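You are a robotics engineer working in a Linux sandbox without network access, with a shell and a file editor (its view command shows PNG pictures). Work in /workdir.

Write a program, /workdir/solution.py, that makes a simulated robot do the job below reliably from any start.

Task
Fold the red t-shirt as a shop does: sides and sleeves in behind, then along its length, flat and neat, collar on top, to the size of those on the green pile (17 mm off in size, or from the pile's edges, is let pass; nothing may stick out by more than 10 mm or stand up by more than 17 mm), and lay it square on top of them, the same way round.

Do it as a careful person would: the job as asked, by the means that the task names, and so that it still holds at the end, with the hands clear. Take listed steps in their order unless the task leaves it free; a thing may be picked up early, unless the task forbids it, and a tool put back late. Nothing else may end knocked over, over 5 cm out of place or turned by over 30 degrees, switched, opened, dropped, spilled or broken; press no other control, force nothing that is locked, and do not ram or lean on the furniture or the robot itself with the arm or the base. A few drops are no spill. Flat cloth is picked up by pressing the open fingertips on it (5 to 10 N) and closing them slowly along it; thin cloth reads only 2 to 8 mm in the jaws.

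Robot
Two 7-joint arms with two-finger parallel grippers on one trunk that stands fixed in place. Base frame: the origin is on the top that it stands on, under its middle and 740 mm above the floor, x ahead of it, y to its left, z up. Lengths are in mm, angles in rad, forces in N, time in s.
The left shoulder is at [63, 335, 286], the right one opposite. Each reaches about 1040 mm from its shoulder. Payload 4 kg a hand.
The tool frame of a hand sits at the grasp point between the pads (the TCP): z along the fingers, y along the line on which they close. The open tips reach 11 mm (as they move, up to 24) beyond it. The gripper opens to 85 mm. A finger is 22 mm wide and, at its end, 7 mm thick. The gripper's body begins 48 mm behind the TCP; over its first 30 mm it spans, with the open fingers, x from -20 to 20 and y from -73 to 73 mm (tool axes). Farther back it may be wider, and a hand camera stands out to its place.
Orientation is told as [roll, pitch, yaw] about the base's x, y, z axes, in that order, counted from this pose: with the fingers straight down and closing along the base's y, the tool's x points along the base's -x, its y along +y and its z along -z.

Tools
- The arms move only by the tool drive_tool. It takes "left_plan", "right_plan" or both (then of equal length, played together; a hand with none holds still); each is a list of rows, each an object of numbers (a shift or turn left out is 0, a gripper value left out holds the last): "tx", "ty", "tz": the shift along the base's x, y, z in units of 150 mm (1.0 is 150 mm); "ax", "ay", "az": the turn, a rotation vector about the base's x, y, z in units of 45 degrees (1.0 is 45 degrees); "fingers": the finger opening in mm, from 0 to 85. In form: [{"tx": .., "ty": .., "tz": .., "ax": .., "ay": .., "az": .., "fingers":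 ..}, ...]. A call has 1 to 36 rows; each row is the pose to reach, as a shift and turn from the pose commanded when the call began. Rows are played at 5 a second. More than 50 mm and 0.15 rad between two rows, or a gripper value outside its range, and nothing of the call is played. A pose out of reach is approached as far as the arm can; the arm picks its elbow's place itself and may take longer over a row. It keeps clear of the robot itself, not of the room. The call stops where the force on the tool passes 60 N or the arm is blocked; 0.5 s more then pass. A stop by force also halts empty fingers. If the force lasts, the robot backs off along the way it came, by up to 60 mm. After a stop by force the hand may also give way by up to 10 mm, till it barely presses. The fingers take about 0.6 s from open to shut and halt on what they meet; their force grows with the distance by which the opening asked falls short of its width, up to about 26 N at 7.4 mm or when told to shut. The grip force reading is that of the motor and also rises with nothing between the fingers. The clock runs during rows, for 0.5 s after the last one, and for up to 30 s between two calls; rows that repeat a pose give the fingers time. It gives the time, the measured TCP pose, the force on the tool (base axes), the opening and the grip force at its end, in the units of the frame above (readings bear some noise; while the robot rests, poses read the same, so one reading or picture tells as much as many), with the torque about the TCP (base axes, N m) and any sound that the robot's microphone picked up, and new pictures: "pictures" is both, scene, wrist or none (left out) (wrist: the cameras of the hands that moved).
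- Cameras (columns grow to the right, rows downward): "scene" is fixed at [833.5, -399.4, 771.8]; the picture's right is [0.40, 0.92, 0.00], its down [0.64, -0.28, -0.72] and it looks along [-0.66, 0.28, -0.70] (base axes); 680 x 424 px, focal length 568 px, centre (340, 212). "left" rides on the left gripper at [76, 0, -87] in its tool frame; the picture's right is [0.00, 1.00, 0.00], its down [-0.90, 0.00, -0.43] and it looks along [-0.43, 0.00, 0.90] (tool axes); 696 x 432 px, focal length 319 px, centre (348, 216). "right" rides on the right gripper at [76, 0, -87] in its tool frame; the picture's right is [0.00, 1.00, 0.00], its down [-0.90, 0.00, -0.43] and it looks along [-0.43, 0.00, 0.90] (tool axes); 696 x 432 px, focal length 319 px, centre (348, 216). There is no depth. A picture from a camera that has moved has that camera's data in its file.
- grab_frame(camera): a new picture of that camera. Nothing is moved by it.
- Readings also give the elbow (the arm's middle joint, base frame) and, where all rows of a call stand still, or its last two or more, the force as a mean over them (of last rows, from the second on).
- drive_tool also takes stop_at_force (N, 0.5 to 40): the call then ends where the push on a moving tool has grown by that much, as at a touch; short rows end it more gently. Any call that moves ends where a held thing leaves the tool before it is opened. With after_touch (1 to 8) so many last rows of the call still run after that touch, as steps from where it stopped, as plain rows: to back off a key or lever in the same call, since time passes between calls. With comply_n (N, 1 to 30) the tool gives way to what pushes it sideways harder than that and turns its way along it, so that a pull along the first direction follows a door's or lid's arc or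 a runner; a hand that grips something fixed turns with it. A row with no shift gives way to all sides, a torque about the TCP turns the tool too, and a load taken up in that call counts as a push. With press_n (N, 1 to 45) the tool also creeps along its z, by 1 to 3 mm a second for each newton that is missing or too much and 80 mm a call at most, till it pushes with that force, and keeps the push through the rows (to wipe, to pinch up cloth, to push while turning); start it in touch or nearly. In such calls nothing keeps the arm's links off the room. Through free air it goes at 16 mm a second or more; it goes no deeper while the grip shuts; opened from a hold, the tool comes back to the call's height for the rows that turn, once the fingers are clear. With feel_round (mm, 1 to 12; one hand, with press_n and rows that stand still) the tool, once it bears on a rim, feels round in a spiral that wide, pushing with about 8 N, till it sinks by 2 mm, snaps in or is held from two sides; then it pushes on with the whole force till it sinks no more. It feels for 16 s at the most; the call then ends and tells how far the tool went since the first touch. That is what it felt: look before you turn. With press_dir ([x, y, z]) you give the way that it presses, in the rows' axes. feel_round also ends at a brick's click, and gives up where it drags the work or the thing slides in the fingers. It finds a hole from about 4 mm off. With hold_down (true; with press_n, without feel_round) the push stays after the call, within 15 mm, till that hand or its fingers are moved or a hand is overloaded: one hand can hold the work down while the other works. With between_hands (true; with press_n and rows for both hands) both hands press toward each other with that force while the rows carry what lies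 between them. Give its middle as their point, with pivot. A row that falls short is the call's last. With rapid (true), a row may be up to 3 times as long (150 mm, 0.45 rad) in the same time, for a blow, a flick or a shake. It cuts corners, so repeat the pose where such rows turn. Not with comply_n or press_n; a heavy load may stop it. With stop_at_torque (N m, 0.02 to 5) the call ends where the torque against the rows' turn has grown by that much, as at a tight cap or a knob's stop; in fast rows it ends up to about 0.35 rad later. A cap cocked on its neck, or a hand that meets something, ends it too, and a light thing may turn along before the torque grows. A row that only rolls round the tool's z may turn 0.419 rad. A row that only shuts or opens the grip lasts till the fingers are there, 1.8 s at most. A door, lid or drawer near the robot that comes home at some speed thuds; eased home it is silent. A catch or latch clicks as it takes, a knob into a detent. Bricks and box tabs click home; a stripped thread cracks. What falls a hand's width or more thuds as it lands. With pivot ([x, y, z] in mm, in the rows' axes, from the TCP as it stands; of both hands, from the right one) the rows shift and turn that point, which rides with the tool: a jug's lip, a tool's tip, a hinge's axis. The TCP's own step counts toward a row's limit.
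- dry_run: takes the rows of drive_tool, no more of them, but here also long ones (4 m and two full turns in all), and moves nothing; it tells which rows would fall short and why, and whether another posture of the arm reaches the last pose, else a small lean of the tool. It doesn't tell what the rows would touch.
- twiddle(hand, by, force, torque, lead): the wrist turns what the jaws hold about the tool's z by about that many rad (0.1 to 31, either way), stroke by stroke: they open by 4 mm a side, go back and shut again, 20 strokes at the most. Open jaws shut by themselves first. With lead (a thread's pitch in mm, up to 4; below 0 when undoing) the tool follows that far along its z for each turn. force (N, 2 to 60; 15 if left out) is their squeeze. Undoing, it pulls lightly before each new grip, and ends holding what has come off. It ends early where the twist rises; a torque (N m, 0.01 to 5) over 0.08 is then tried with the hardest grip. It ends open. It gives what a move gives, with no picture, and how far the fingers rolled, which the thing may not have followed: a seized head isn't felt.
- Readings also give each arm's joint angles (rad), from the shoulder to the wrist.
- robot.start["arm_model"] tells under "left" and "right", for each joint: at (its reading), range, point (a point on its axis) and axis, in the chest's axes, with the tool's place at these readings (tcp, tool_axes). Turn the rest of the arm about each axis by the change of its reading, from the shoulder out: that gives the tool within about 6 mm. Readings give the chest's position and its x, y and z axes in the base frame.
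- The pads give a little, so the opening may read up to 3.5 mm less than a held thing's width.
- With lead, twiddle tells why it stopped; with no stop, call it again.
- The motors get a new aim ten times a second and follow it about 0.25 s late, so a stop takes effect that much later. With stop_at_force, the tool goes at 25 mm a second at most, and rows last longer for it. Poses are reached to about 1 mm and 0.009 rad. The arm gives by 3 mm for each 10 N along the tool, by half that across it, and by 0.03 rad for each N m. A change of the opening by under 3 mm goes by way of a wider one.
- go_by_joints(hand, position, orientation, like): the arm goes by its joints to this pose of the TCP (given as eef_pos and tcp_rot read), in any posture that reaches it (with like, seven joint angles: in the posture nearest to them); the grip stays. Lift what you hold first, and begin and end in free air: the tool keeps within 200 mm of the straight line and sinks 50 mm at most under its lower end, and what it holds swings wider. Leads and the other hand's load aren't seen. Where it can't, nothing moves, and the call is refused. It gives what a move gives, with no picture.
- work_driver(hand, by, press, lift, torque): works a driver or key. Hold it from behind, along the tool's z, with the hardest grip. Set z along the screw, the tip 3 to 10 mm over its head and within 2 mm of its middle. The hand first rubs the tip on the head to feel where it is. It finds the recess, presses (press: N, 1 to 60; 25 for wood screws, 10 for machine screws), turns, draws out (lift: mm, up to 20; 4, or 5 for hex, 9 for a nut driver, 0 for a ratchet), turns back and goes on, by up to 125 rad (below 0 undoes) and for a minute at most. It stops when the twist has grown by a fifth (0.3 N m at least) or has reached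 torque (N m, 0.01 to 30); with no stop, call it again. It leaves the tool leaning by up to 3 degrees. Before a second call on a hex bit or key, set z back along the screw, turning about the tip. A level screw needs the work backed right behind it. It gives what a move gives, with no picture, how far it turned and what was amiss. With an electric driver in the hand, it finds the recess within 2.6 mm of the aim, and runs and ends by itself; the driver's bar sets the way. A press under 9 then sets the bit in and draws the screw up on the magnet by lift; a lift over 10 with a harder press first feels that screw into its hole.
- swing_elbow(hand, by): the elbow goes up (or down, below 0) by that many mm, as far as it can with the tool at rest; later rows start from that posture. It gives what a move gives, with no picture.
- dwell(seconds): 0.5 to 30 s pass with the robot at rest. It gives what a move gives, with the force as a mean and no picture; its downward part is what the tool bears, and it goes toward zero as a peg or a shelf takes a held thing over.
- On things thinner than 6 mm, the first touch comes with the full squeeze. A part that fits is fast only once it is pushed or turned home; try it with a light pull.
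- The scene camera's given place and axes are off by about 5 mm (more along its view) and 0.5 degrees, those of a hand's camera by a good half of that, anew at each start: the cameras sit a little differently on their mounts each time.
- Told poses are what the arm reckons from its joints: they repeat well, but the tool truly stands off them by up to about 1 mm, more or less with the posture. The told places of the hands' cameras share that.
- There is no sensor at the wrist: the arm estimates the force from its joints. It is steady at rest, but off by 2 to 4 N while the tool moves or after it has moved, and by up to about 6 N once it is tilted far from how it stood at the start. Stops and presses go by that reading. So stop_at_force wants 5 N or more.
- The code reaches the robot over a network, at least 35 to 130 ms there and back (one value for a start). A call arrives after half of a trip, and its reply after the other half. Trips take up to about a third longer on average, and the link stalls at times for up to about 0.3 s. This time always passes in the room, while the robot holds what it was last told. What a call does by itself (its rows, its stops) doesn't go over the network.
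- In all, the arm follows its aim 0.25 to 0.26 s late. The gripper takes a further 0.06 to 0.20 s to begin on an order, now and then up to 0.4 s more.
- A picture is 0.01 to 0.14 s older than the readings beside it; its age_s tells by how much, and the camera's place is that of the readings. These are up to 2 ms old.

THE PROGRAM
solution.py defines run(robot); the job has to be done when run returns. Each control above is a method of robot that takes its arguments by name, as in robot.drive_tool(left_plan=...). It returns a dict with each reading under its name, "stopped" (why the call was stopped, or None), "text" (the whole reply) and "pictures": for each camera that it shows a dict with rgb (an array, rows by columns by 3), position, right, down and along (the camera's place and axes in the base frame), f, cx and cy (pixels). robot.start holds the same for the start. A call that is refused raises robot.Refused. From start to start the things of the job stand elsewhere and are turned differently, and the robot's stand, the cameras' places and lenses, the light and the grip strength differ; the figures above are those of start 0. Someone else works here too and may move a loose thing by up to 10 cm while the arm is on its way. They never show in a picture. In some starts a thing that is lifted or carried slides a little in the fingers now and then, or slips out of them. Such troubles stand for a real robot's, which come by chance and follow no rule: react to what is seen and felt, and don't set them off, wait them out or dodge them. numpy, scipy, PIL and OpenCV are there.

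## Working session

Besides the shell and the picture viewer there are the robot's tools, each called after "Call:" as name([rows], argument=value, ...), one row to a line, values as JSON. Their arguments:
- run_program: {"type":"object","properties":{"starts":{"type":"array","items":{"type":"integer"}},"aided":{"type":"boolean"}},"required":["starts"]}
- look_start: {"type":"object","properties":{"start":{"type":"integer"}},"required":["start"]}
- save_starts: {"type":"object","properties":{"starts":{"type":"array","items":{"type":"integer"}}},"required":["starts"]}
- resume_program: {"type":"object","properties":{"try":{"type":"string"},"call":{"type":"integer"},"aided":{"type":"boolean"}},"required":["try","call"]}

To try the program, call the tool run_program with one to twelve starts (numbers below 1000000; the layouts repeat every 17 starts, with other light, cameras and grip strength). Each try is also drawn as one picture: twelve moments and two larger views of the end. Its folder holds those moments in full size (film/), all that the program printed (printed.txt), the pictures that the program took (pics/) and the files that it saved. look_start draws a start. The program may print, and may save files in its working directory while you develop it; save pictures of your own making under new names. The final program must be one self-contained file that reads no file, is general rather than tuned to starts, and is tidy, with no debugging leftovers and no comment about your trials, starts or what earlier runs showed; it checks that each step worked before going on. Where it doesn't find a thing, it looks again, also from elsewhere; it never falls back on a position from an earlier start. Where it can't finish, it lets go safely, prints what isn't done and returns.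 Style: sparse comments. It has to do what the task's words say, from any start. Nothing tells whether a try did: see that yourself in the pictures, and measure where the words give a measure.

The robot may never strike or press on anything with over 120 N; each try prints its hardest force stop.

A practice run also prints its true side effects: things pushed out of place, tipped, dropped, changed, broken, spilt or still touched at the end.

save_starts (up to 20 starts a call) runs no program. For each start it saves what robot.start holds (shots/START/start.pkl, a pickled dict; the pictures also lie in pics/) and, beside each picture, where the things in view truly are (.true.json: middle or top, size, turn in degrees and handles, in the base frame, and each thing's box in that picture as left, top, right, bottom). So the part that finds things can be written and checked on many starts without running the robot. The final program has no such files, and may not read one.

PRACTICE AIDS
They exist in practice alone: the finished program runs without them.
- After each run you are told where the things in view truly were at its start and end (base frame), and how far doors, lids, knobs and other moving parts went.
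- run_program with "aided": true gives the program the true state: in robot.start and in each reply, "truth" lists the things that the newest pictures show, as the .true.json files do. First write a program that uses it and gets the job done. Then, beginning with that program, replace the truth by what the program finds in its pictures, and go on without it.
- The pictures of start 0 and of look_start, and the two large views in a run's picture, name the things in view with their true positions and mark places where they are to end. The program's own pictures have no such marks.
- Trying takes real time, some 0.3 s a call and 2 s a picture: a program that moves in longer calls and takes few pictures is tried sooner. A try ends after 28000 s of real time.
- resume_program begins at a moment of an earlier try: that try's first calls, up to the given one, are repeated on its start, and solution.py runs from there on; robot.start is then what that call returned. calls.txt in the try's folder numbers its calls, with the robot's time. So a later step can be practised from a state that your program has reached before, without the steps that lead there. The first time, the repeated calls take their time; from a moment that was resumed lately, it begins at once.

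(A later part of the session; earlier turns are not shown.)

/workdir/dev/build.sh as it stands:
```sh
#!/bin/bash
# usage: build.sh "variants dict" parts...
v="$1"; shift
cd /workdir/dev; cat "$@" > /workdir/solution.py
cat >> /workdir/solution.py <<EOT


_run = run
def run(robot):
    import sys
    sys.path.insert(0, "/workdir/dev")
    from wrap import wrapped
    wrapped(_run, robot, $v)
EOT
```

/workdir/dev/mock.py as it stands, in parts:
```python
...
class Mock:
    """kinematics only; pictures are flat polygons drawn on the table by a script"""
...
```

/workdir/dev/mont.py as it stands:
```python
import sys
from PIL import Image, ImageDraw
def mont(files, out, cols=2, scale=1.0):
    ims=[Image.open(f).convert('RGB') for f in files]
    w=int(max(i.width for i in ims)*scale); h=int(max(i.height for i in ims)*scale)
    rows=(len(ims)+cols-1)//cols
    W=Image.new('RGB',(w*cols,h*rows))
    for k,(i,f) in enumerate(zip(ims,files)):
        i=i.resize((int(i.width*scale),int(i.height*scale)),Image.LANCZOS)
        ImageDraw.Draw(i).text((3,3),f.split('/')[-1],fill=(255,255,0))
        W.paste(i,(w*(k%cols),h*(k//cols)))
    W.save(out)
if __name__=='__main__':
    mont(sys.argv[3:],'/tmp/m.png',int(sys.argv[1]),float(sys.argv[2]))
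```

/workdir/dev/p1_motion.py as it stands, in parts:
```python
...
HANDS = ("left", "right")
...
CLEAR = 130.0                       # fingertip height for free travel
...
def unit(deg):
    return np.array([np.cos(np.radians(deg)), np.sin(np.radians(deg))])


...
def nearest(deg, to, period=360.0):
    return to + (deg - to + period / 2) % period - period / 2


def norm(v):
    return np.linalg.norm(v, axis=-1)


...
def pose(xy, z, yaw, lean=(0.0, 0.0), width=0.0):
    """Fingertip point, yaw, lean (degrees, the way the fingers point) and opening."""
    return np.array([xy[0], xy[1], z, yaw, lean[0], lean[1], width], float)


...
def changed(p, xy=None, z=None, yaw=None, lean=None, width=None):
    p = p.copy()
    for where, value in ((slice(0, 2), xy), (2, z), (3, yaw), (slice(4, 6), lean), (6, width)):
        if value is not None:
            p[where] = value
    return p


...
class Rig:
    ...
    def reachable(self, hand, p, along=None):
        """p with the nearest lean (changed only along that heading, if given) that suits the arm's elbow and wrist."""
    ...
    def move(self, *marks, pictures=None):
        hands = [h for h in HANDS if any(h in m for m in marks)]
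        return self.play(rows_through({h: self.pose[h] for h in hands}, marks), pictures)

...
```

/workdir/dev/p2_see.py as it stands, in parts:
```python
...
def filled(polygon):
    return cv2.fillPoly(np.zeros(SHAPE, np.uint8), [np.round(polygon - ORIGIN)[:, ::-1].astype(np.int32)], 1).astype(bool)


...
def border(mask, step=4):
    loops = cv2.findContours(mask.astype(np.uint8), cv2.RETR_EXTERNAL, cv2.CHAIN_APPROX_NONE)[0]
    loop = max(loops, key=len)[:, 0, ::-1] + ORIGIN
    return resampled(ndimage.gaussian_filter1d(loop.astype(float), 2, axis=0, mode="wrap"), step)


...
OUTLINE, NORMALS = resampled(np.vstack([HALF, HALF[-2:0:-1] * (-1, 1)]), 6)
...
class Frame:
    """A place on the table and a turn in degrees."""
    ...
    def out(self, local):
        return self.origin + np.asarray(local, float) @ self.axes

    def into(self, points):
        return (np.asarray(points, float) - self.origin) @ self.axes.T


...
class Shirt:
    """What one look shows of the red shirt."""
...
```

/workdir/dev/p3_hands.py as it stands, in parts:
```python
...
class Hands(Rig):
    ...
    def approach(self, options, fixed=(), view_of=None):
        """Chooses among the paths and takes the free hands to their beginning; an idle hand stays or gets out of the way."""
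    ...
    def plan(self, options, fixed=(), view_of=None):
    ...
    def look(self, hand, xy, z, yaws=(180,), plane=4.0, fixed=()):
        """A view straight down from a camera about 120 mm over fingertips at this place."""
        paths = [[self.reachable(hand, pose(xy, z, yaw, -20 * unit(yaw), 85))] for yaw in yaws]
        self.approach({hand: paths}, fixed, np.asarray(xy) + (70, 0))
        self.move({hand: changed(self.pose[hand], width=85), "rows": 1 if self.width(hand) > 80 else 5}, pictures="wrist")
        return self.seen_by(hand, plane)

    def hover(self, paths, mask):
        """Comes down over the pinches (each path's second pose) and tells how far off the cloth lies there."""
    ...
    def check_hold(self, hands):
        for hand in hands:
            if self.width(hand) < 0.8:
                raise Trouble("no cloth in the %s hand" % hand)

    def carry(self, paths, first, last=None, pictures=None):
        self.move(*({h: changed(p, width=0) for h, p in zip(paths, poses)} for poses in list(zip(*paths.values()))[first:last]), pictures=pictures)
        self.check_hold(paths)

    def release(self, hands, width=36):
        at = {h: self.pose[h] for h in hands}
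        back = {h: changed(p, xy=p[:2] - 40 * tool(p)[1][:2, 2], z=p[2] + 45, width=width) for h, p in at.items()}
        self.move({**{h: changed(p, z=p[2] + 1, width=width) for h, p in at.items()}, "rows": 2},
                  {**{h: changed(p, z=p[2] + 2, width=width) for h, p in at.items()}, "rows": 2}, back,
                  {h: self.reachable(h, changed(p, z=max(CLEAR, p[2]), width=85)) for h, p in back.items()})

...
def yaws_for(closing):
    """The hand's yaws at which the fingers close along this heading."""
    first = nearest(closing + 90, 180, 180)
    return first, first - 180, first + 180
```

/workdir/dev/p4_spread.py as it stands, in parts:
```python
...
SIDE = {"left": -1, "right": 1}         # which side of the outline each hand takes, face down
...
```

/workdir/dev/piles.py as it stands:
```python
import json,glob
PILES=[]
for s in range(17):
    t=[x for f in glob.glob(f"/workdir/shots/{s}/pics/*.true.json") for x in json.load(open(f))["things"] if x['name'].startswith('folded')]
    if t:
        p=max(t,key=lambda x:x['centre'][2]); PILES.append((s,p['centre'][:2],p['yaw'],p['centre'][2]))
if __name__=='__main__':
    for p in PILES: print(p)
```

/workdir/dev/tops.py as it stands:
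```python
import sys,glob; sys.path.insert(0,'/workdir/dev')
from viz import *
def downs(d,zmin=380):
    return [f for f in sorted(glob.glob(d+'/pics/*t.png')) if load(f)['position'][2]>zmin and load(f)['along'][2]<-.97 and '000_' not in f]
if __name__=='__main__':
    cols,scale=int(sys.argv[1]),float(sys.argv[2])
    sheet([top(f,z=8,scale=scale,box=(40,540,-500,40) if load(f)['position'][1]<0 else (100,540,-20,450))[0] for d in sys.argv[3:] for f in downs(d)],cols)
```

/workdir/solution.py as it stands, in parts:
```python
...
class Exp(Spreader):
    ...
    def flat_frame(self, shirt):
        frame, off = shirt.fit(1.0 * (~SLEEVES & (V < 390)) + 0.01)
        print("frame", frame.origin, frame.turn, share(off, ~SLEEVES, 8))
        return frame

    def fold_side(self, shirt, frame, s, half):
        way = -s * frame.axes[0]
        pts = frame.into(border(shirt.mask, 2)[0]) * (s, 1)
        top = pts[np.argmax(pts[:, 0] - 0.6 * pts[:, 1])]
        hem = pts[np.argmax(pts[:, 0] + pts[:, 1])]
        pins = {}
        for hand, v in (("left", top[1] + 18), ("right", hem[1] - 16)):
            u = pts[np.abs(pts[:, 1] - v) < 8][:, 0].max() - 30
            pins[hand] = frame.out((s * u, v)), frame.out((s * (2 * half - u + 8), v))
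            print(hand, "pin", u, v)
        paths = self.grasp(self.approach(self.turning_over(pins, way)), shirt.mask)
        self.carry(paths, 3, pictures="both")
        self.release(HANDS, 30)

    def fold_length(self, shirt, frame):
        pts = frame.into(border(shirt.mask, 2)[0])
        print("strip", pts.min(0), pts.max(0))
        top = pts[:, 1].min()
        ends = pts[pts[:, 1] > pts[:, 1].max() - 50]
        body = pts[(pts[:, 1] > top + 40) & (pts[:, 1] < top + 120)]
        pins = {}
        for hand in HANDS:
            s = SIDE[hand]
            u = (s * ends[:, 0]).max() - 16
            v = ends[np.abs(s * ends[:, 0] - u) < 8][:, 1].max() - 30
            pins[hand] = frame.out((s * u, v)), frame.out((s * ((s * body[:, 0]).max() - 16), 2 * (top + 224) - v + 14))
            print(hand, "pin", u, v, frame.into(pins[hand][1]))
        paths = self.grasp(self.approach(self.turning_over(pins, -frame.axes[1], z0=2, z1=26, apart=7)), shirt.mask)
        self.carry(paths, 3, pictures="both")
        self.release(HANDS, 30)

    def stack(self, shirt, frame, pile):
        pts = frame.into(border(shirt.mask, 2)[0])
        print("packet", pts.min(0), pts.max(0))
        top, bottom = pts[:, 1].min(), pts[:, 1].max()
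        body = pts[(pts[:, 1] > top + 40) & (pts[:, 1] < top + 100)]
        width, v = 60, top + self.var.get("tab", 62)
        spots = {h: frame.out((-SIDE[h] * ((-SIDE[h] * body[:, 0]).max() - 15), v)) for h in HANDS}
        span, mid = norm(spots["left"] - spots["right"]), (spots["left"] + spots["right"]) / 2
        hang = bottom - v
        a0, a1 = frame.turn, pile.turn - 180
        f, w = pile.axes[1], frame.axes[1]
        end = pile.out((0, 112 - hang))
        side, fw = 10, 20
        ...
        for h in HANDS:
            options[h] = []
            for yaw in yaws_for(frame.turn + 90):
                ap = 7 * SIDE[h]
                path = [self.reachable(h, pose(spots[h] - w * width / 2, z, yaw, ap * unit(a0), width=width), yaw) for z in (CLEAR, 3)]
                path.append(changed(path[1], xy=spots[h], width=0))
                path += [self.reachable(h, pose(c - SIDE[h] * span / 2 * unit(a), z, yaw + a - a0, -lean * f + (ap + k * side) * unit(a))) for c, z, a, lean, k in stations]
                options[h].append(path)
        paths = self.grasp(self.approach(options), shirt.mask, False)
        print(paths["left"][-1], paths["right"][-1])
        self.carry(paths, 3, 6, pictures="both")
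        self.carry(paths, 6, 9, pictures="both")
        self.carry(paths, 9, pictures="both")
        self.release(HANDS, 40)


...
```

View /tmp/m.png

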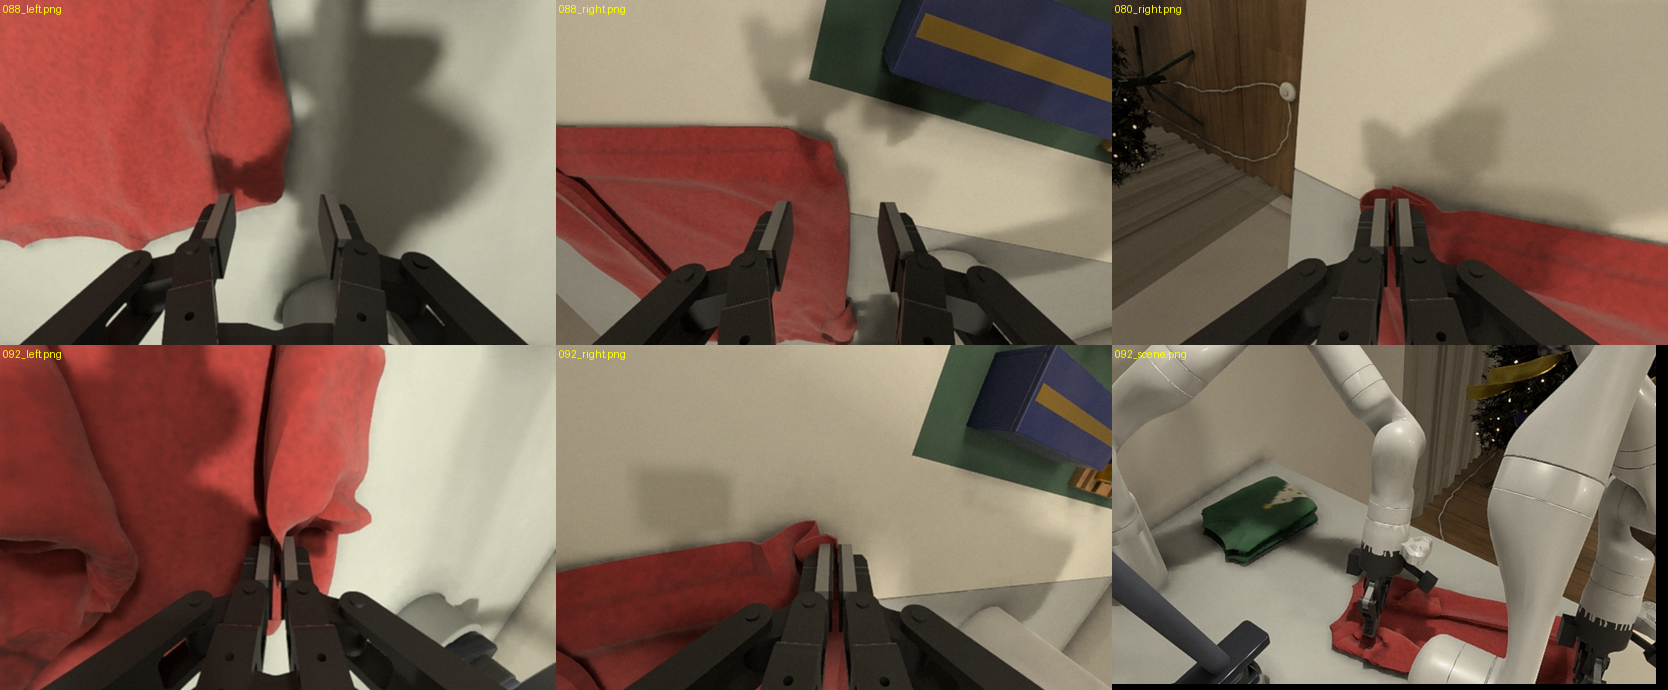

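```bash
cd /workdir/dev; cp p9_exp.py p9_valley.py; cat > p9_exp.py <<'E'


class Exp(Spreader):
    def grasp(self, paths, mask, follow=True):
        offs = self.hover(paths, mask)
        moved = {h: [changed(p, xy=p[:2] + offs[h] * (follow or k < 4)) for k, p in enumerate(path)] for h, path in paths.items()}
        self.move({h: changed(p[1], z=p[1][2] + 12) for h, p in moved.items()}, {h: changed(p[1], z=p[1][2] - 1) for h, p in moved.items()})
        self.move({**{h: changed(p[2], z=p[2][2] + 1) for h, p in moved.items()}, "rows": 6}, {**{h: changed(p[2], z=p[2][2] + 2) for h, p in moved.items()}, "rows": 2})
        self.check_hold(paths)
        return moved

    def box(self, shirt):
        pts = border(shirt.mask, 2)[0]
        centre, _, ang = cv2.minAreaRect(pts.astype(np.float32))
        fr = Frame(centre, nearest(ang, 185, 90))
        fr = Frame(fr.out((0, fr.into(pts)[:, 1].min())), fr.turn)
        pts = fr.into(pts)
        print("box", fr.origin, fr.turn, pts.min(0), pts.max(0))
        return fr, pts

    def corners(self, fr, pts, v, stations, inside=18, width=44, z0=2, apart=6):
        """stations: (middle, z, turn, lean vector)"""
        line = pts[np.abs(pts[:, 1] - v) < 10]
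        us = {h: SIDE[h] * ((SIDE[h] * line[:, 0]).max() - inside) for h in HANDS}
        span = us["right"] - us["left"]
        print("span", span)
        options = {}
        for h in HANDS:
            options[h] = []
            ap = -apart * SIDE[h]
            for yaw in yaws_for(fr.turn):
                path = [self.reachable(h, pose(fr.out((us[h] + SIDE[h] * 8, v)), z, yaw, ap * unit(fr.turn) * 0, width=width), yaw) for z in (CLEAR, z0)]
                path.append(changed(path[1], xy=fr.out((us[h], v)), width=0))
                path += [self.reachable(h, pose(c + SIDE[h] * span / 2 * unit(a), z, yaw + a - fr.turn, lean + ap * unit(a))) for c, z, a, lean in stations]
                options[h].append(path)
        return options

    def fold_length(self, shirt):
        fr, pts = self.box(shirt)
        pin = 38
        hang = pts[:, 1].max() - pin
        w = fr.axes[1]
        tip = 95
        st = [(pin, 60, 0), (-20, 320, 0), (150, 330, 0), (tip + np.sqrt(hang ** 2 - 320 ** 2), 320, 0), (tip + 215, 235, 0), (tip + 190, 185, 0), (tip + 120, 135, 0), (tip + 45, 60, 15), (tip + 12, 24, 20)]
        paths = self.grasp(self.approach(self.corners(fr, pts, pin, [(fr.out((0, v)), z, fr.turn, lean * w) for v, z, lean in st])), shirt.mask)
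        self.carry(paths, 3, 5, pictures="scene")
        self.carry(paths, 5, 7, pictures="scene")
        self.carry(paths, 7, 9, pictures="both")
        self.carry(paths, 9, pictures="scene")
        self.release(HANDS, 40)

    def stack(self, shirt, pile):
        fr, pts = self.box(shirt)
        pin = self.var.get("pin", 45)
        hang = pts[:, 1].max() - pin
        a0, a1 = fr.turn, pile.turn
        f, w = pile.axes[1], fr.axes[1]
        end = pile.out((0, 112 - hang))
        mid = fr.out((0, pin))
        side = -10 * pile.axes[0]
        no = np.zeros(2)
        stations = [(mid + 10 * w, 50, a0, no), (mid + 60 * w, hang - 20, a0, no), (mid + 60 * w, hang + 70, a0, no), ((360, 60), hang + 75, (a0 + a1) / 2, side / 2),
                    (end + (hang - 12) * f, hang + 75, a1, side), (end + (hang - 12) * f, hang + 36, a1, side), (end + 0.65 * hang * f, 42 + 0.8 * hang, a1, side),
                    (end + 0.3 * hang * f, 50 + 0.42 * hang, a1, side), (end + 12 * f, 80, a1, side), (end, 58, a1, side)]
        paths = self.grasp(self.approach(self.corners(fr, pts, pin, stations, width=54, inside=20)), shirt.mask, False)
        print(paths["left"][-1], paths["right"][-1])
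        self.carry(paths, 3, 6, pictures="both")
        self.carry(paths, 6, 9, pictures="both")
        self.carry(paths, 9, pictures="both")
        self.release(HANDS, 44)


def run(robot):
    g = Exp(robot)
    g.var = robot.var
    see = lambda z: Shirt(g.look("right", (300, -190), 330, plane=z))
    steps = g.var.get("steps", "ls")
    shirt = see(10)
    if "l" in steps:
        g.fold_length(shirt)
        shirt = see(14)
    if "s" in steps:
        pile = Frame((324, 226), 85 + 180)
        g.stack(shirt, pile)
        g.look("left", pile.origin - (50, 0), 300)
E
./build.sh "{}" p1_motion.py p2_see.py p3_hands.py p4_spread.py p9_exp.py
```

```text
(no output)
```

Call:
resume_program(try="009_start26", call=52, aided=true)

```text
start 26: the program ran to its end; ended at 252 s after 26 calls; force stops 0; side effects: none; picture: runs/013_start26/film.png
truly, at the start (base frame, mm): red t-shirt middle [282.0, -39.0, 26.0], its own corners (two of the hem, then the upper outer ends) [[265.0, -30.0, 1.0], [291.0, -92.0, 1.0], [308.0, -130.0, 5.0], [226.0, 42.0, 1.0]], the middle of its top edge [267.0, -153.0, 1.0], 24% lying open; folded t-shirt middle [324.0, 226.0, 31.0], turned 85.0 degrees; folded t-shirt middle [314.0, 228.0, 10.0], turned 82.0 degrees; battery cover middle [147.0, -550.0, 16.0], turned 180.0 degrees
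truly, at the end (base frame, mm): red t-shirt middle [299.0, 227.0, 31.0], its own corners (two of the hem, then the upper outer ends) [[465.0, 108.0, 2.0], [449.0, 351.0, 2.0], [191.0, 345.0, 1.0], [224.0, 148.0, 26.0]], the middle of its top edge [122.0, 240.0, 2.0], 60% lying open; battery cover middle [147.0, -550.0, 16.0], turned 180.0 degrees
```

```bash
cd /workdir/runs/013_start26; grep -v "go_by\|approach" log.txt | cut -c1-150; ls pics/*.png | tr '\n' ' '; cd pics; python /workdir/dev/mont.py 4 0.6 $(ls *scene.png) $(ls *t.png | tail -1)
```

```text
#1 drive t183.4 r1 | r [292, -190, 353] F[1, 0, -1] w84.8/0 pics:right
box [352.2  16.2] 185.40877294540405 [-97.   0.] [ 97.  436.3]
span 156.90013510374314
      T [[337, -421, 2], [439, -406, 2], [325, -74, 2], [385, -72, 17]] neck [342.0, 2.0, 2.0] top 28.0 open 0.55 {}
#4 drive t193.9 r10 | l [441, -14, 80] F[-1, 1, 0] w44.8/0 | r [270, -30, 81] F[0, -1, 1] w44.0/0 pics:right,left
drift {'left': array([4., 2.]), 'right': array([-3.,  0.])}
#5 drive t195.3 r13 | l [445, -12, 26] F[-2, -1, 2] w44.8/0 | r [267, -30, 26] F[2, 2, 3] w44.0/0
      T [[337, -421, 2], [439, -406, 2], [325, -74, 1], [385, -72, 17]] neck [343.0, 4.0, 2.0] top 27.0 open 0.55 {}
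#6 drive t197.9 r27 | l [437, -12, 29] F[-4, 0, -1] w3.6/24 | r [275, -29, 28] F[2, 2, 3] w6.4/3
      T [[337, -418, 2], [438, -403, 2], [327, -68, 1], [387, -67, 12]] neck [341.0, 2.0, 3.0] top 26.0 open 0.54 {}
#7 drive t200.1 r39 | l [434, 46, 343] F[-3, -1, -2] w3.6/24 | r [267, 28, 343] F[2, 0, 1] w6.4/2 pics:scene
      T [[338, -85, 2], [425, -55, 1], [440, 50, 188], [229, 9, 184]] neck [337.0, 59.0, 318.0] top 338.0 open 0.21 {}
#8 drive t202.3 r50 | l [461, -297, 341] F[-3, 0, -3] w3.6/24 | r [300, -323, 344] F[1, 0, 0] w6.4/2 pics:scene
      T [[285, -276, 2], [477, -291, 13], [480, -309, 197], [255, -348, 186]] neck [370.0, -292.0, 314.0] top 343.0 open 0.15 {}
#9 drive t203.8 r59 | l [461, -253, 209] F[-2, 1, -1] w3.6/24 | r [296, -276, 209] F[1, 1, 1] w6.4/2 pics:scene,right,left
      T [[286, -280, 2], [471, -295, 10], [476, -258, 58], [255, -298, 50]] neck [366.0, -244.0, 182.0] top 206.0 open 0.24 {}
#10 drive t206.0 r70 | l [446, -73, 46] F[-3, -1, -1] w3.6/24 | r [279, -89, 46] F[4, -1, 2] w6.0/3 pics:scene
      T [[284, -277, 2], [471, -293, 8], [463, -189, 1], [255, -236, 2]] neck [349.0, -68.0, 13.0] top 52.0 open 0.47 {}
#11 drive t208.8 r76 | l [449, -59, 153] F[0, 0, -2] w85.2/0 | r [273, -76, 152] F[1, -1, 0] w85.2/0
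      T [[284, -277, 2], [471, -293, 8], [463, -189, 1], [255, -236, 2]] neck [357.0, -65.0, 2.0] top 48.0 open 0.47 {}
#14 drive t217.9 r81 | r [292, -190, 352] F[0, 1, 0] w85.2/0 pics:right
box [348.7 -54. ] 189.04162120819092 [-123.5   -0. ] [123.5 338.7]
span 150.7226644618461
#17 drive t227.6 r88 | l [446, -84, 80] F[-1, 1, -2] w54.4/0 | r [281, -111, 81] F[0, 0, 2] w54.0/0 pics:right,left
drift {'left': array([3., 1.]), 'right': array([-2.,  2.])}
#18 drive t228.9 r91 | l [448, -83, 24] F[-2, 1, 0] w54.4/0 | r [279, -109, 25] F[1, 1, 2] w54.0/0
      T [[284, -277, 2], [471, -293, 8], [463, -189, 1], [255, -236, 2]] neck [356.0, -65.0, 2.0] top 43.0 open 0.47 {}
#19 drive t231.1 r100 | l [440, -84, 28] F[-4, -1, -1] w3.6/24 | r [288, -107, 27] F[3, 0, 0] w4.8/15
      T [[284, -276, 2], [471, -293, 8], [465, -190, 1], [252, -231, 1]] neck [356.0, -66.0, 2.0] top 38.0 open 0.46 {}
[149.5 316.9  58.  175.  -29.7  16.    0. ] [136.4 166.8  58.  175.    1.4  15.9   0. ]
#20 drive t233.5 r112 | l [439, -142, 387] F[-3, 1, -2] w3.6/24 | r [288, -171, 388] F[2, 1, 1] w4.8/15 pics:scene,right,left
      T [[246, -200, 23], [457, -121, 37], [446, -125, 267], [259, -168, 267]] neck [358.0, -128.0, 352.0] top 396.0 open 0.14 {}
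#21 drive t236.5 r129 | l [430, 291, 354] F[-2, -2, -2] w3.6/24 | r [417, 136, 354] F[0, 1, 1] w4.8/15 pics:scene,right,left
      T [[466, 108, 4], [448, 349, 2], [415, 312, 231], [417, 118, 228]] neck [393.0, 219.0, 322.0] top 361.0 open 0.18 {}
#22 drive t239.7 r146 | l [161, 310, 78] F[-2, 0, 1] w3.6/23 | r [136, 161, 81] F[1, 3, 1] w4.8/14 pics:scene,right,left
      T [[465, 108, 2], [449, 351, 2], [190, 344, 1], [222, 150, 26]] neck [111.0, 244.0, 55.0] top 86.0 open 0.6 {}
#23 drive t242.6 r153 | l [180, 300, 150] F[-3, 0, -3] w85.2/0 | r [135, 149, 153] F[0, 0, 1] w85.2/0
      T [[465, 108, 2], [449, 351, 2], [191, 345, 1], [224, 148, 26]] neck [122.0, 240.0, 2.0] top 62.0 open 0.6 {}
#26 drive t252.2 r158 | l [266, 226, 322] F[-1, -1, -1] w85.2/0 pics:left
pics/078_right.png pics/079_right.png pics/083_left.png pics/083_right.png pics/086_scene.png pics/087_scene.png pics/088_left.png pics/088_right.png pics/088_scene.png pics/089_scene.png pics/094_right.png pics/097_left.png pics/097_right.png pics/101_left.png pics/101_right.png pics/101_scene.png pics/102_left.png pics/102_right.png pics/102_scene.png pics/103_left.png pics/103_right.png pics/103_scene.png pics/107_left.png 
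```

View /tmp/m.png

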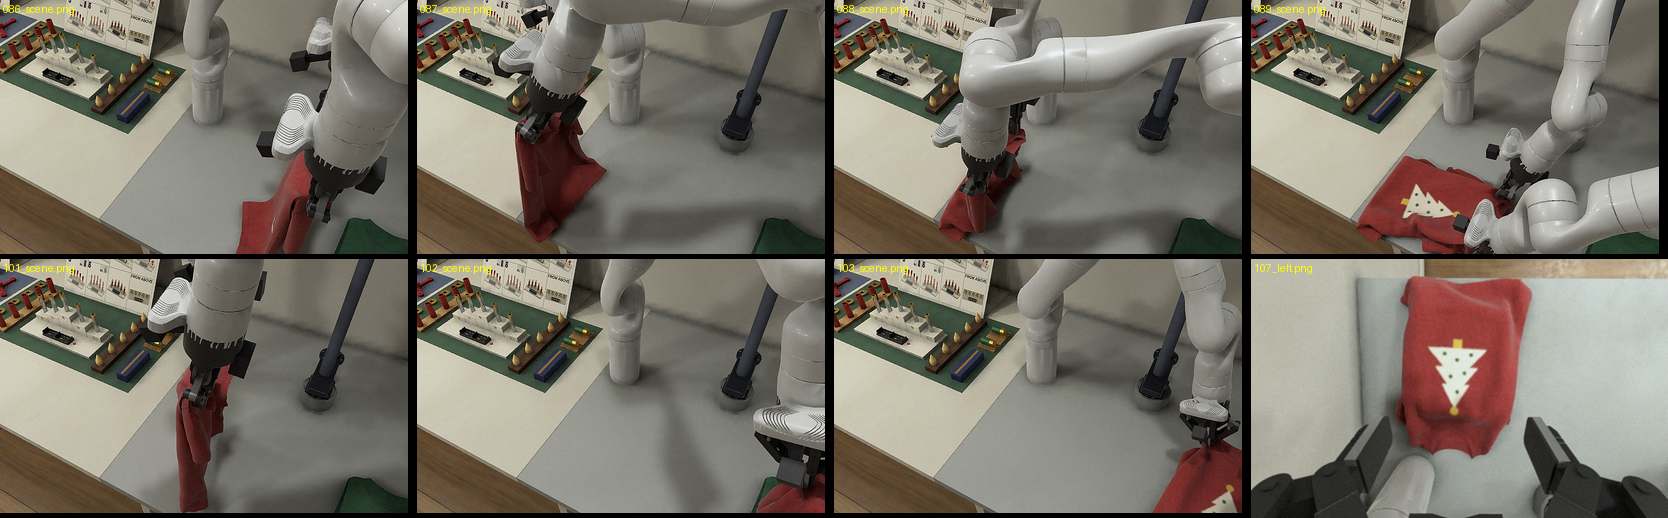

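```bash
cd /workdir/dev; cp p9_exp.py p9_roll.py; python - <<'E'
s=open('p9_valley.py').read()
s=s.replace('''    def fold_side(self''','''    def side_lay(self, shirt, frame):
        pts = frame.into(border(shirt.mask, 2)[0])
        line = pts[np.abs(pts[:, 0] + 92) < 8]
        spots = {"left": frame.out((-92, line[:, 1].min() + 14)), "right": frame.out((-92, line[:, 1].max() - 14))}
        span = norm(spots["left"] - spots["right"]) + 6
        goal = Frame((240, -8), 190)
        mid, end = (spots["left"] + spots["right"]) / 2, goal.out((92, 32 + span / 2))
        out = -goal.axes[0]
        stations = [(mid - 10 * out, 60, frame.turn, 0), (mid - 30 * out, 250, frame.turn, 0), (end + 330 * out, 365, goal.turn, 0)]
        stations += [(end + back * out, z, goal.turn, lean) for back, z, lean in ((360, 345, 0), (305, 290, 5), (200, 188, 10), (100, 90, 15), (30, 26, 20), (0, 14, 20))]
        options = {}
        for h in HANDS:
            options[h] = []
            for yaw in yaws_for(frame.turn):
                path = [self.reachable(h, pose(spots[h], z, yaw, width=40), yaw) for z in (CLEAR, 0)]
                path.append(changed(path[1], width=0))
                path += [self.reachable(h, pose(c + SIDE[h] * span / 2 * unit(a + 90), z, yaw + a - frame.turn, lean * out)) for c, z, a, lean in stations]
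                options[h].append(path)
        paths = self.grasp(self.approach(options), shirt.mask, False)
        print(paths["left"][-1], paths["right"][-1])
        self.carry(paths, 3, 7, pictures="scene")
        self.carry(paths, 7, pictures="scene")
        self.release(HANDS, 30)

    def creased_frame(self, shirt):
        pts = border(shirt.mask, 2)[0]
        frame = Frame((240, -8), 190)
        for _ in range(2):
            loc = frame.into(pts)
            edge = loc[(loc[:, 0] > 40) & (loc[:, 1] > 70) & (loc[:, 1] < 390)]
            k, b = np.polyfit(edge[:, 1], edge[:, 0], 1)
            frame = Frame(frame.out((b - 92, loc[:, 1].min())), frame.turn - np.degrees(k))
        print("creased", frame.origin, frame.turn, np.abs(edge[:, 0] - k * edge[:, 1] - b).max(), frame.into(pts).min(0), frame.into(pts).max(0))
        return frame

    def fold_side(self''')
s=s.replace('''[:, 0].max() - 30
            pins[hand] = frame.out((s * u''','''[:, 0].max() - 26
            pins[hand] = frame.out((s * u''')
i=s.index('def run(robot)')
s=s[:i]+'''def run(robot):
    g = Exp(robot)
    g.var = robot.var
    see = lambda z: Shirt(g.look("right", (235, -210), 380, plane=z))
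    steps = g.var.get("steps", "afls")
    shirt = see(5)
    if "a" in steps:
        g.side_lay(shirt, g.flat_frame(shirt))
        shirt = see(6)
    frame = g.creased_frame(shirt)
    if "f" in steps:
        g.fold_side(shirt, frame, -1, 92)
        shirt = see(8)
    if "l" in steps:
        g.fold_length(shirt, frame)
        shirt = see(12)
    if "s" in steps:
        pile = Frame((324, 226), 85 + 180)
        g.stack(shirt, frame, pile)
        g.look("left", pile.origin - (50, 0), 300)
'''
s=s.replace("changed(p[1], z=p[1][2] - 1) for","changed(p[1], z=p[1][2] - press) for").replace("follow=True):","follow=True, press=1):")
s=s.replace("changed(p[2], z=p[2][2] + 1) for","changed(p[2], z=p[2][2] + 2 - press) for").replace("changed(p[2], z=p[2][2] + 2) for","changed(p[2], z=p[2][2] + 3 - press) for")
s=s.replace("paths = self.grasp(self.approach(options), shirt.mask, False)\n        print(paths[\"left\"][-1], paths[\"right\"][-1])\n        self.carry(paths, 3, 6","paths = self.grasp(self.approach(options), shirt.mask, False, 4)\n        print(paths[\"left\"][-1], paths[\"right\"][-1])\n        self.carry(paths, 3, 6")
open('p9_exp.py','w').write(s)
E
./build.sh "{}" p1_motion.py p2_see.py p3_hands.py p4_spread.py p9_exp.py
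cat > t6.py <<'E'
from mock import *
import solution as S, diag
from solution import *
from piles import PILES
np.set_printoptions(precision=0,suppress=True,linewidth=200)
class Stop(Exception): pass
class G(S.Exp):
    var={}
    def approach(self,o,*a):
        c=self.plan(o)[0]; print('  clear %.0f'%c)
        if c<0: diag.why(self,o,S)
        raise Stop
g=G(Mock(9))
class Sh:
    def __init__(s,poly): s.mask=filled(poly)
def T(f,*a):
    try: f(*a)
    except Stop: pass
fr=Frame((254,-19),193); T(g.side_lay,Sh(fr.out(OUTLINE*(1,1.06))),fr)
fr=Frame((240,-8),190); o=OUTLINE*(1,1.06); o[:,0]=np.minimum(o[:,0],92); T(g.fold_side,Sh(fr.out(o)),fr,-1,92)
o[:,0]=np.maximum(o[:,0],-92); T(g.fold_length,Sh(fr.out(o)),fr)
o[:,1]=np.minimum(o[:,1],225)
for s,c,yaw,_ in PILES[7:8]+PILES[9:11]: T(g.stack,Sh(fr.out(o)),fr,Frame(c,yaw+180))
E
python t6.py
```

```text
  clear 7
left pin 208.5153172525319 119.17897467203991
right pin 125.95965428194683 413.23628680974605
  clear 31
strip [-93.   2.] [ 92. 430.]
left pin 76.5095021441702 399.3164950522755 [-76.  66.]
right pin 76.30352718147954 399.03552375173854 [76. 66.]
  clear -1000000000
    left 0 yaw 190>190 ['noIK', 'noIK', 'noIK']
    left 1 yaw 10>10 ['noIK', 'noIK', 'noIK']
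    left 2 yaw 370>370 ['noIK', 'noIK', 'noIK']
    right 0 yaw 190>190 ['19 j4@3.3', '-78 back@8.0', '-33 trunk@8.0']
    right 1 yaw 10>10 ['-630 j7@8.0', '-78 back@8.0', '-33 trunk@8.0']
    right 2 yaw 370>370 ['-630 j7@8.0', '-78 back@8.0', '-33 trunk@8.0']
packet [-93.   2.] [ 92. 226.]
  clear -2
    left 0 yaw 190>85 ['27 j4@11.0', '-229 wall@12.0', '-62 trunk@1.7']
    left 1 yaw 10>-95 ['-490 j7@8.0', '-229 wall@12.0', '-677 j7@12.0']
    left 2 yaw 370>265 ['-490 j7@8.0', '-229 wall@12.0', '-677 j7@12.0']
    right 0 yaw 190>85 ['97 trunk@12.0', '-67 trunk@10.0', '-8 j7@12.0']
    right 1 yaw 10>-95 ['38 j7@5.0', '-567 j7@7.0', '164 j4@3.7']
    right 2 yaw 370>265 ['38 j7@5.0', '-567 j7@7.0', '164 j4@3.7']
packet [-93.   2.] [ 92. 226.]
  clear -6
    left 0 yaw 190>117 ['-6 wall@8.0', '-286 wall@8.0', '-86 wall@12.0']
    left 1 yaw 10>-63 ['-410 j7@8.0', '-286 wall@8.0', '-306 j7@7.0']
    left 2 yaw 370>297 ['-410 j7@8.0', '-286 wall@8.0', '-306 j7@7.0']
    right 0 yaw 190>117 ['137 trunk@11.0', '-32 trunk@12.0', '159 wall@8.0']
    right 1 yaw 10>-63 ['38 j7@5.0', '-531 j7@7.0', '140 wall@8.0']
    right 2 yaw 370>297 ['38 j7@5.0', '-531 j7@7.0', '140 wall@8.0']
packet [-93.   2.] [ 92. 226.]
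  clear -0
    left 0 yaw 190>90 ['25 j4@11.0', '-224 wall@9.3', '-62 trunk@1.7']
    left 1 yaw 10>-90 ['-478 j7@12.0', '-224 wall@9.3', '-653 j7@12.0']
    left 2 yaw 370>270 ['-478 j7@12.0', '-224 wall@9.3', '-653 j7@12.0']
    right 0 yaw 190>90 ['92 trunk@12.0', '-79 trunk@9.3', '-7 j7@12.0']
    right 1 yaw 10>-90 ['38 j7@5.0', '-548 j7@7.0', '142 trunk@12.0']
    right 2 yaw 370>270 ['38 j7@5.0', '-548 j7@7.0', '142 trunk@12.0']
```

```bash
cd /workdir/dev; python - <<'E'
s=open('p9_exp.py').read()
i=s.index('    def fold_length'); j=s.index('    def stack')
s=s[:i]+'''    def fold_length(self, shirt, frame):
        pts = frame.into(border(shirt.mask, 2)[0])
        print("strip", pts.min(0), pts.max(0))
        top = pts[:, 1].min()
        ends = pts[pts[:, 1] > pts[:, 1].max() - 60]
        body = pts[(pts[:, 1] > top + 40) & (pts[:, 1] < top + 120)]
        options, way = {}, -frame.axes[1]
        for hand in HANDS:
            s = SIDE[hand]
            u = (s * ends[:, 0]).max() - 20
            v = ends[np.abs(s * ends[:, 0] - u) < 8][:, 1].max() - 14
            a, b = frame.out((s * u, v)), frame.out((s * ((s * body[:, 0]).max() - 24), 2 * (top + 224) - v + 14))
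            print(hand, "pin", u, v, frame.into(b))
            options[hand] = []
            radius, z0, z1 = norm(b - a) / 2, 1, 28
            out = -6 * s * frame.axes[0]
            for yaw in yaws_for(frame.turn):
                path = [self.reachable(hand, pose(a + s * 8 * frame.axes[0], z, yaw, (0, 0), 44), yaw) for z in (CLEAR, z0)]
                path.append(changed(path[1], xy=a, width=0))
                for t in (-0.75, -0.4, 0, 0.4, 0.75, 1):
                    z = (z0 + z1 + t * (z1 - z0)) / 2 + radius * (1 - abs(t) ** 1.5)
                    path.append(self.reachable(hand, pose((a + b) / 2 + t * (b - a) / 2, z, yaw, out - 30 * (t + 1) / 2 * way)))
                options[hand].append(path)
        paths = self.grasp(self.approach(options), shirt.mask, True, 3)
        self.carry(paths, 3, 6, pictures="scene")
        self.carry(paths, 6, pictures="both")
        self.release(HANDS, 36)

'''+s[j:]
open('p9_exp.py','w').write(s)
E
./build.sh "{}" p1_motion.py p2_see.py p3_hands.py p4_spread.py p9_exp.py; python t6.py | grep -v "yaw"
```

```text
  clear 7
left pin 208.5153172525319 119.17897467203991
right pin 125.95965428194683 413.23628680974605
  clear 31
strip [-93.   2.] [ 92. 430.]
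left pin 72.5095021441702 415.2594027144273 [-68.  50.]
right pin 72.30352718147954 415.0903034331555 [68. 50.]
  clear 9
packet [-93.   2.] [ 92. 226.]
  clear -2
packet [-93.   2.] [ 92. 226.]
  clear -6
packet [-93.   2.] [ 92. 226.]
  clear -0
```

Call:
resume_program(try="008_start26", call=29, aided=true)

```text
start 26: the program ran to its end; ended at 256 s after 42 calls; force stops 0; side effects: xmas tee is still touched; picture: runs/014_start26/film.png
truly, at the start (base frame, mm): red t-shirt middle [282.0, -39.0, 26.0], its own corners (two of the hem, then the upper outer ends) [[265.0, -30.0, 1.0], [291.0, -92.0, 1.0], [308.0, -130.0, 5.0], [226.0, 42.0, 1.0]], the middle of its top edge [267.0, -153.0, 1.0], 24% lying open; folded t-shirt middle [324.0, 226.0, 31.0], turned 85.0 degrees; folded t-shirt middle [314.0, 228.0, 10.0], turned 82.0 degrees; battery cover middle [147.0, -550.0, 16.0], turned 180.0 degrees
truly, at the end (base frame, mm): red t-shirt middle [380.0, 171.0, 132.0], its own corners (two of the hem, then the upper outer ends) [[412.0, 105.0, 237.0], [412.0, 197.0, 225.0], [421.0, 205.0, 104.0], [386.0, 146.0, 128.0]], the middle of its top edge [395.0, 245.0, 144.0], 13% lying open; folded t-shirt middle [324.0, 226.0, 31.0], turned 85.0 degrees; folded t-shirt middle [314.0, 228.0, 10.0], turned 82.0 degrees
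)
    ~~~~~~~~~~~^^^^^^
  File "solution.py", line 289, in settle
    raise Trouble("a move fell short: %s" % self.reply["stopped"])
<run_path>.Trouble: a move fell short: stopped in row 14 (left hand): the arm was blocked (upper arm on something outside); the commanded pose is now the measured one
```

```bash
cd /workdir/runs/014_start26; grep -v "go_by" log.txt | cut -c1-190 | head -75; python /workdir/dev/tops.py 3 1 .
```

```text
approach clear 77 {'right': array([ 1.1, -0.4,  0. ,  1.9,  0.3,  1.5, -1.1])}
#2 drive t112.4 r2 | r [227, -209, 402] F[0, 0, 2] w85.2/0 pics:right
frame [246.7 -27.4] 195.76156416814646 0.6898395721925134
approach clear 7 {'left': array([ 0.3,  0.7, -1. ,  1.7,  0.7,  1.1, -0.2]), 'right': array([-0.2,  0.4,  0. ,  1.9, -0. ,  0.8, -1.1])}
      T [[214, -475, 12], [510, -405, 3], [443, -103, 1], [123, -164, 1]] neck [254.0, -35.0, 2.0] top 31.0 open 0.92 {}
#5 drive t122.4 r10 | l [342, -30, 79] F[-1, 0, -1] w40.4/0 | r [449, -407, 79] F[0, 1, 2] w40.4/0 pics:right,left
drift {'left': array([0., 3.]), 'right': array([ 0., -3.])}
#6 drive t123.7 r12 | l [344, -28, 24] F[-1, 1, 4] w40.8/0 | r [450, -410, 25] F[2, 2, 6] w40.4/0
      T [[214, -475, 12], [509, -405, 3], [443, -103, 1], [123, -164, 1]] neck [254.0, -35.0, 2.0] top 31.0 open 0.92 {}
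#7 drive t131.9 r43 | l [343, -28, 27] F[-2, -1, 2] w4.4/3 | r [450, -410, 27] F[2, 1, 4] w5.6/3
      T [[230, -474, 7], [492, -412, 2], [443, -102, 1], [126, -166, 1]] neck [269.0, -31.0, 2.0] top 31.0 open 0.88 {}
[155.  -55.5  14.  100.   19.7   3.5   0. ] [ 223.9 -446.7   14.   100.     7.7   23.5    0. ]
#8 drive t135.2 r55 | l [509, 7, 369] F[-2, 0, -1] w3.2/24 | r [578, -384, 369] F[0, 1, 1] w3.6/23 pics:scene
      T [[594, -389, 113], [586, -395, 299], [544, -55, 204], [520, -75, 25]] neck [508.0, 20.0, 263.0] top 359.0 open 0.15 {}
#9 drive t138.9 r68 | l [146, -57, 36] F[0, 0, 0] w3.2/24 | r [221, -456, 36] F[0, 1, 2] w3.6/24 pics:scene
      T [[444, -419, 2], [262, -451, 7], [307, -100, 11], [468, -82, 4]] neck [228.0, -31.0, 2.0] top 31.0 open 0.74 {}
#10 drive t141.5 r74 | l [133, -59, 153] F[-1, 0, -3] w84.8/0 | r [215, -472, 152] F[-1, 1, 1] w85.2/0
      T [[444, -419, 2], [267, -451, 8], [307, -101, 11], [468, -82, 4]] neck [228.0, -31.0, 2.0] top 20.0 open 0.75 {}
approach clear 77 {'right': array([ 1.1, -0.4,  0. ,  1.9,  0.3,  1.5, -1.1]), 'left': array([ 0.3,  0.4,  0. ,  1.3, -0. ,  1.5,  0.2])}
#13 drive t153.3 r80 | r [227, -209, 402] F[3, 0, 1] w85.2/0 pics:right
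creased [224.2 -19.4] 190.6669287622911 1.6372752443290466 [-232.4   -0.1] [ 94.4 441. ]
left pin 206.42102619082797 129.45435188536172
right pin 126.19356400066087 418.7097688876386
approach clear 30 {'left': array([ 0.5,  0.9, -0.8,  1.1,  0.6,  1.3,  0.2]), 'right': array([-0.2,  0.4,  0. ,  1.9, -0. ,  0.8, -1.2])}
#16 drive t163.1 r87 | l [473, -104, 79] F[-2, 0, -2] w44.0/0 | r [447, -403, 79] F[0, 0, 2] w44.4/0 pics:right,left
drift {'left': array([4., 0.]), 'right': array([ 3., -3.])}
#17 drive t164.4 r89 | l [477, -105, 24] F[-1, 1, 3] w44.0/1 | r [451, -406, 24] F[-1, 1, 6] w44.4/0
      T [[443, -419, 2], [267, -451, 8], [307, -101, 11], [469, -81, 9]] neck [228.0, -31.0, 2.0] top 20.0 open 0.75 {}
#18 drive t167.1 r100 | l [455, -109, 27] F[-1, 1, 0] w2.8/24 | r [430, -410, 26] F[0, 2, 5] w4.0/3
      T [[432, -414, 1], [270, -451, 8], [310, -102, 11], [449, -85, 11]] neck [232.0, -32.0, 2.0] top 20.0 open 0.73 {}
#19 drive t170.1 r112 | l [228, -152, 38] F[-2, 0, -1] w2.8/24 | r [364, -425, 39] F[1, 0, 2] w2.4/23 pics:scene,right,left
      T [[371, -425, 14], [270, -452, 8], [311, -101, 8], [229, -126, 23]] neck [232.0, -32.0, 2.0] top 39.0 open 0.54 {}
#20 drive t177.6 r133 | l [211, -154, 152] F[-2, -2, -1] w85.2/0 | r [356, -431, 153] F[0, 0, 1] w85.2/0
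      T [[372, -431, 10], [270, -452, 8], [311, -101, 8], [228, -137, 26]] neck [232.0, -32.0, 2.0] top 30.0 open 0.54 {}
approach clear 77 {'right': array([ 1.1, -0.4,  0. ,  1.9,  0.3,  1.5, -1.1]), 'left': array([ 0.3,  0.4,  0. ,  1.3, -0. ,  1.5,  0.2])}
#23 drive t188.2 r139 | r [227, -209, 402] F[1, 0, 0] w85.2/0 pics:right
strip [-103.     2.6] [ 90.9 441.6]
left pin 82.97931466604958 422.99189926436435 [-70.1  44.3]
right pin 70.94932441066508 426.6055238674854 [64.9 40.7]
approach clear 15 {'left': array([ 1.1,  1.1, -0. ,  0.7, -0.2,  0.9,  0.3]), 'right': array([-0.7,  0. , -0. ,  2.4, -0. ,  0.7,  2.5])}
#26 drive t205.1 r149 | l [390, -410, 78] F[-1, 0, -2] w44.4/0 | r [227, -459, 79] F[-1, -1, 1] w43.6/0 pics:right,left
drift {'left': array([ 4., -5.]), 'right': array([-2., -4.])}
#27 drive t206.5 r151 | l [395, -416, 28] F[-1, 1, 6] w45.2/1 | r [226, -463, 24] F[0, 0, 14] w44.8/2
      T [[375, -435, 8], [269, -452, 5], [311, -101, 8], [228, -137, 26]] neck [232.0, -32.0, 2.0] top 30.0 open 0.55 {}
#28 drive t208.6 r161 | l [388, -418, 29] F[0, 0, 4] w4.4/3 | r [234, -464, 27] F[-1, -1, 12] w6.0/3
      T [[389, -433, 6], [262, -456, 5], [312, -103, 8], [229, -139, 26]] neck [233.0, -34.0, 2.0] top 30.0 open 0.53 {}
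#29 drive t211.2 r172 | l [348, -233, 227] F[-2, -1, -2] w3.2/23 | r [195, -260, 230] F[0, 0, 1] w4.0/24 pics:scene
      T [[347, -246, 203], [225, -273, 204], [312, -103, 7], [229, -139, 27]] neck [233.0, -34.0, 2.0] top 227.0 open 0.3 {}
#30 drive t215.4 r189 | l [305, -43, 49] F[-2, 0, 0] w2.8/24 | r [162, -64, 48] F[0, 0, 1] w4.0/24 pics:scene,right,left
      T [[305, -62, 29], [184, -66, 37], [311, -101, 6], [225, -133, 23]] neck [234.0, -31.0, 2.0] top 47.0 open 0.26 {}
#31 drive t218.0 r200 | l [305, -22, 151] F[0, -1, -3] w85.2/0 | r [154, -45, 151] F[0, -1, 0] w85.2/0
      T [[287, -1, 7], [207, -26, 15], [311, -102, 6], [226, -134, 23]] neck [235.0, -30.0, 2.0] top 42.0 open 0.27 {}
approach clear 77 {'right': array([ 1.1, -0.4,  0. ,  1.9,  0.3,  1.5, -1.1]), 'left': array([ 0.3,  0.4,  0. ,  1.3, -0. ,  1.5,  0.2])}
#34 drive t227.1 r206 | r [227, -209, 403] F[0, 0, 0] w85.2/0 pics:right
packet [-105.3  -12.9] [ 97.1 208. ]
approach clear 11 {'left': array([ 1.4,  0.4,  0. ,  1.9,  0.2,  0.8, -1.7]), 'right': array([ 0.4,  0.5, -0.6,  1.8,  0.3,  1. , -0.9])}
#38 drive t247.1 r220 | l [148, -52, 82] F[-1, 0, 0] w60.0/0 | r [319, -21, 82] F[0, 1, 2] w60.4/0 pics:right,left
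drift {'left': array([-3.,  2.]), 'right': array([1., 3.])}
#39 drive t248.4 r223 | l [145, -52, 25] F[-1, 0, 6] w60.8/1 | r [320, -18, 25] F[0, 1, 7] w60.8/1
      T [[289, 0, 5], [205, -25, 15], [311, -101, 5], [225, -133, 23]] neck [234.0, -29.0, 2.0] top 38.0 open 0.27 {}
#40 drive t250.6 r234 | l [150, -81, 29] F[-3, 3, 9] w6.8/18 | r [326, -45, 30] F[-1, 4, 10] w5.6/4
      T [[305, -25, 21], [183, -34, 20], [311, -99, 5], [226, -133, 24]] neck [230.0, -32.0, 2.0] top 45.0 open 0.26 {}
[284.6 314.2  62.   85.   -5.7   3.    0. ] [269.9 146.   62.   85.    1.5  16.9   0. ]
#41 drive t252.7 r246 | l [177, -211, 253] F[-2, 0, -2] w4.8/24 | r [348, -178, 253] F[0, 0, 1] w4.4/3 pics:scene,right,left
      T [[324, -162, 233], [205, -169, 230], [197, -163, 101], [258, -199, 134]] neck [156.0, -191.0, 140.0] top 264.0 open 0.14 {}
#42 drive t256.2 r261 | l [372, 225, 259] F[-1, 0, -1] w4.8/24 | r [403, 73, 257] F[-1, 1, 1] w4.4/3 pics:scene,right,left STOPPED stopped in row 14 (left hand): the arm was blocked (upper a
      T [[411, 106, 237], [411, 196, 225], [418, 205, 103], [387, 145, 128]] neck [394.0, 245.0, 143.0] top 267.0 open 0.12 {}
Traceback (most recent call last):
  File "/workdir/dev/wrap.py", line 41, in wrapped
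    run(Logged(robot, variants.get(s, {})))
    ~~~^^^^^^^^^^^^^^^^^^^^^^^^^^^^^^^^^^^^
  File "solution.py", line 927, in run
    g.stack(shirt, frame, pile)
    ~~~~~~~^^^^^^^^^^^^^^^^^^^^
  File "solution.py", line 904, in stack
```

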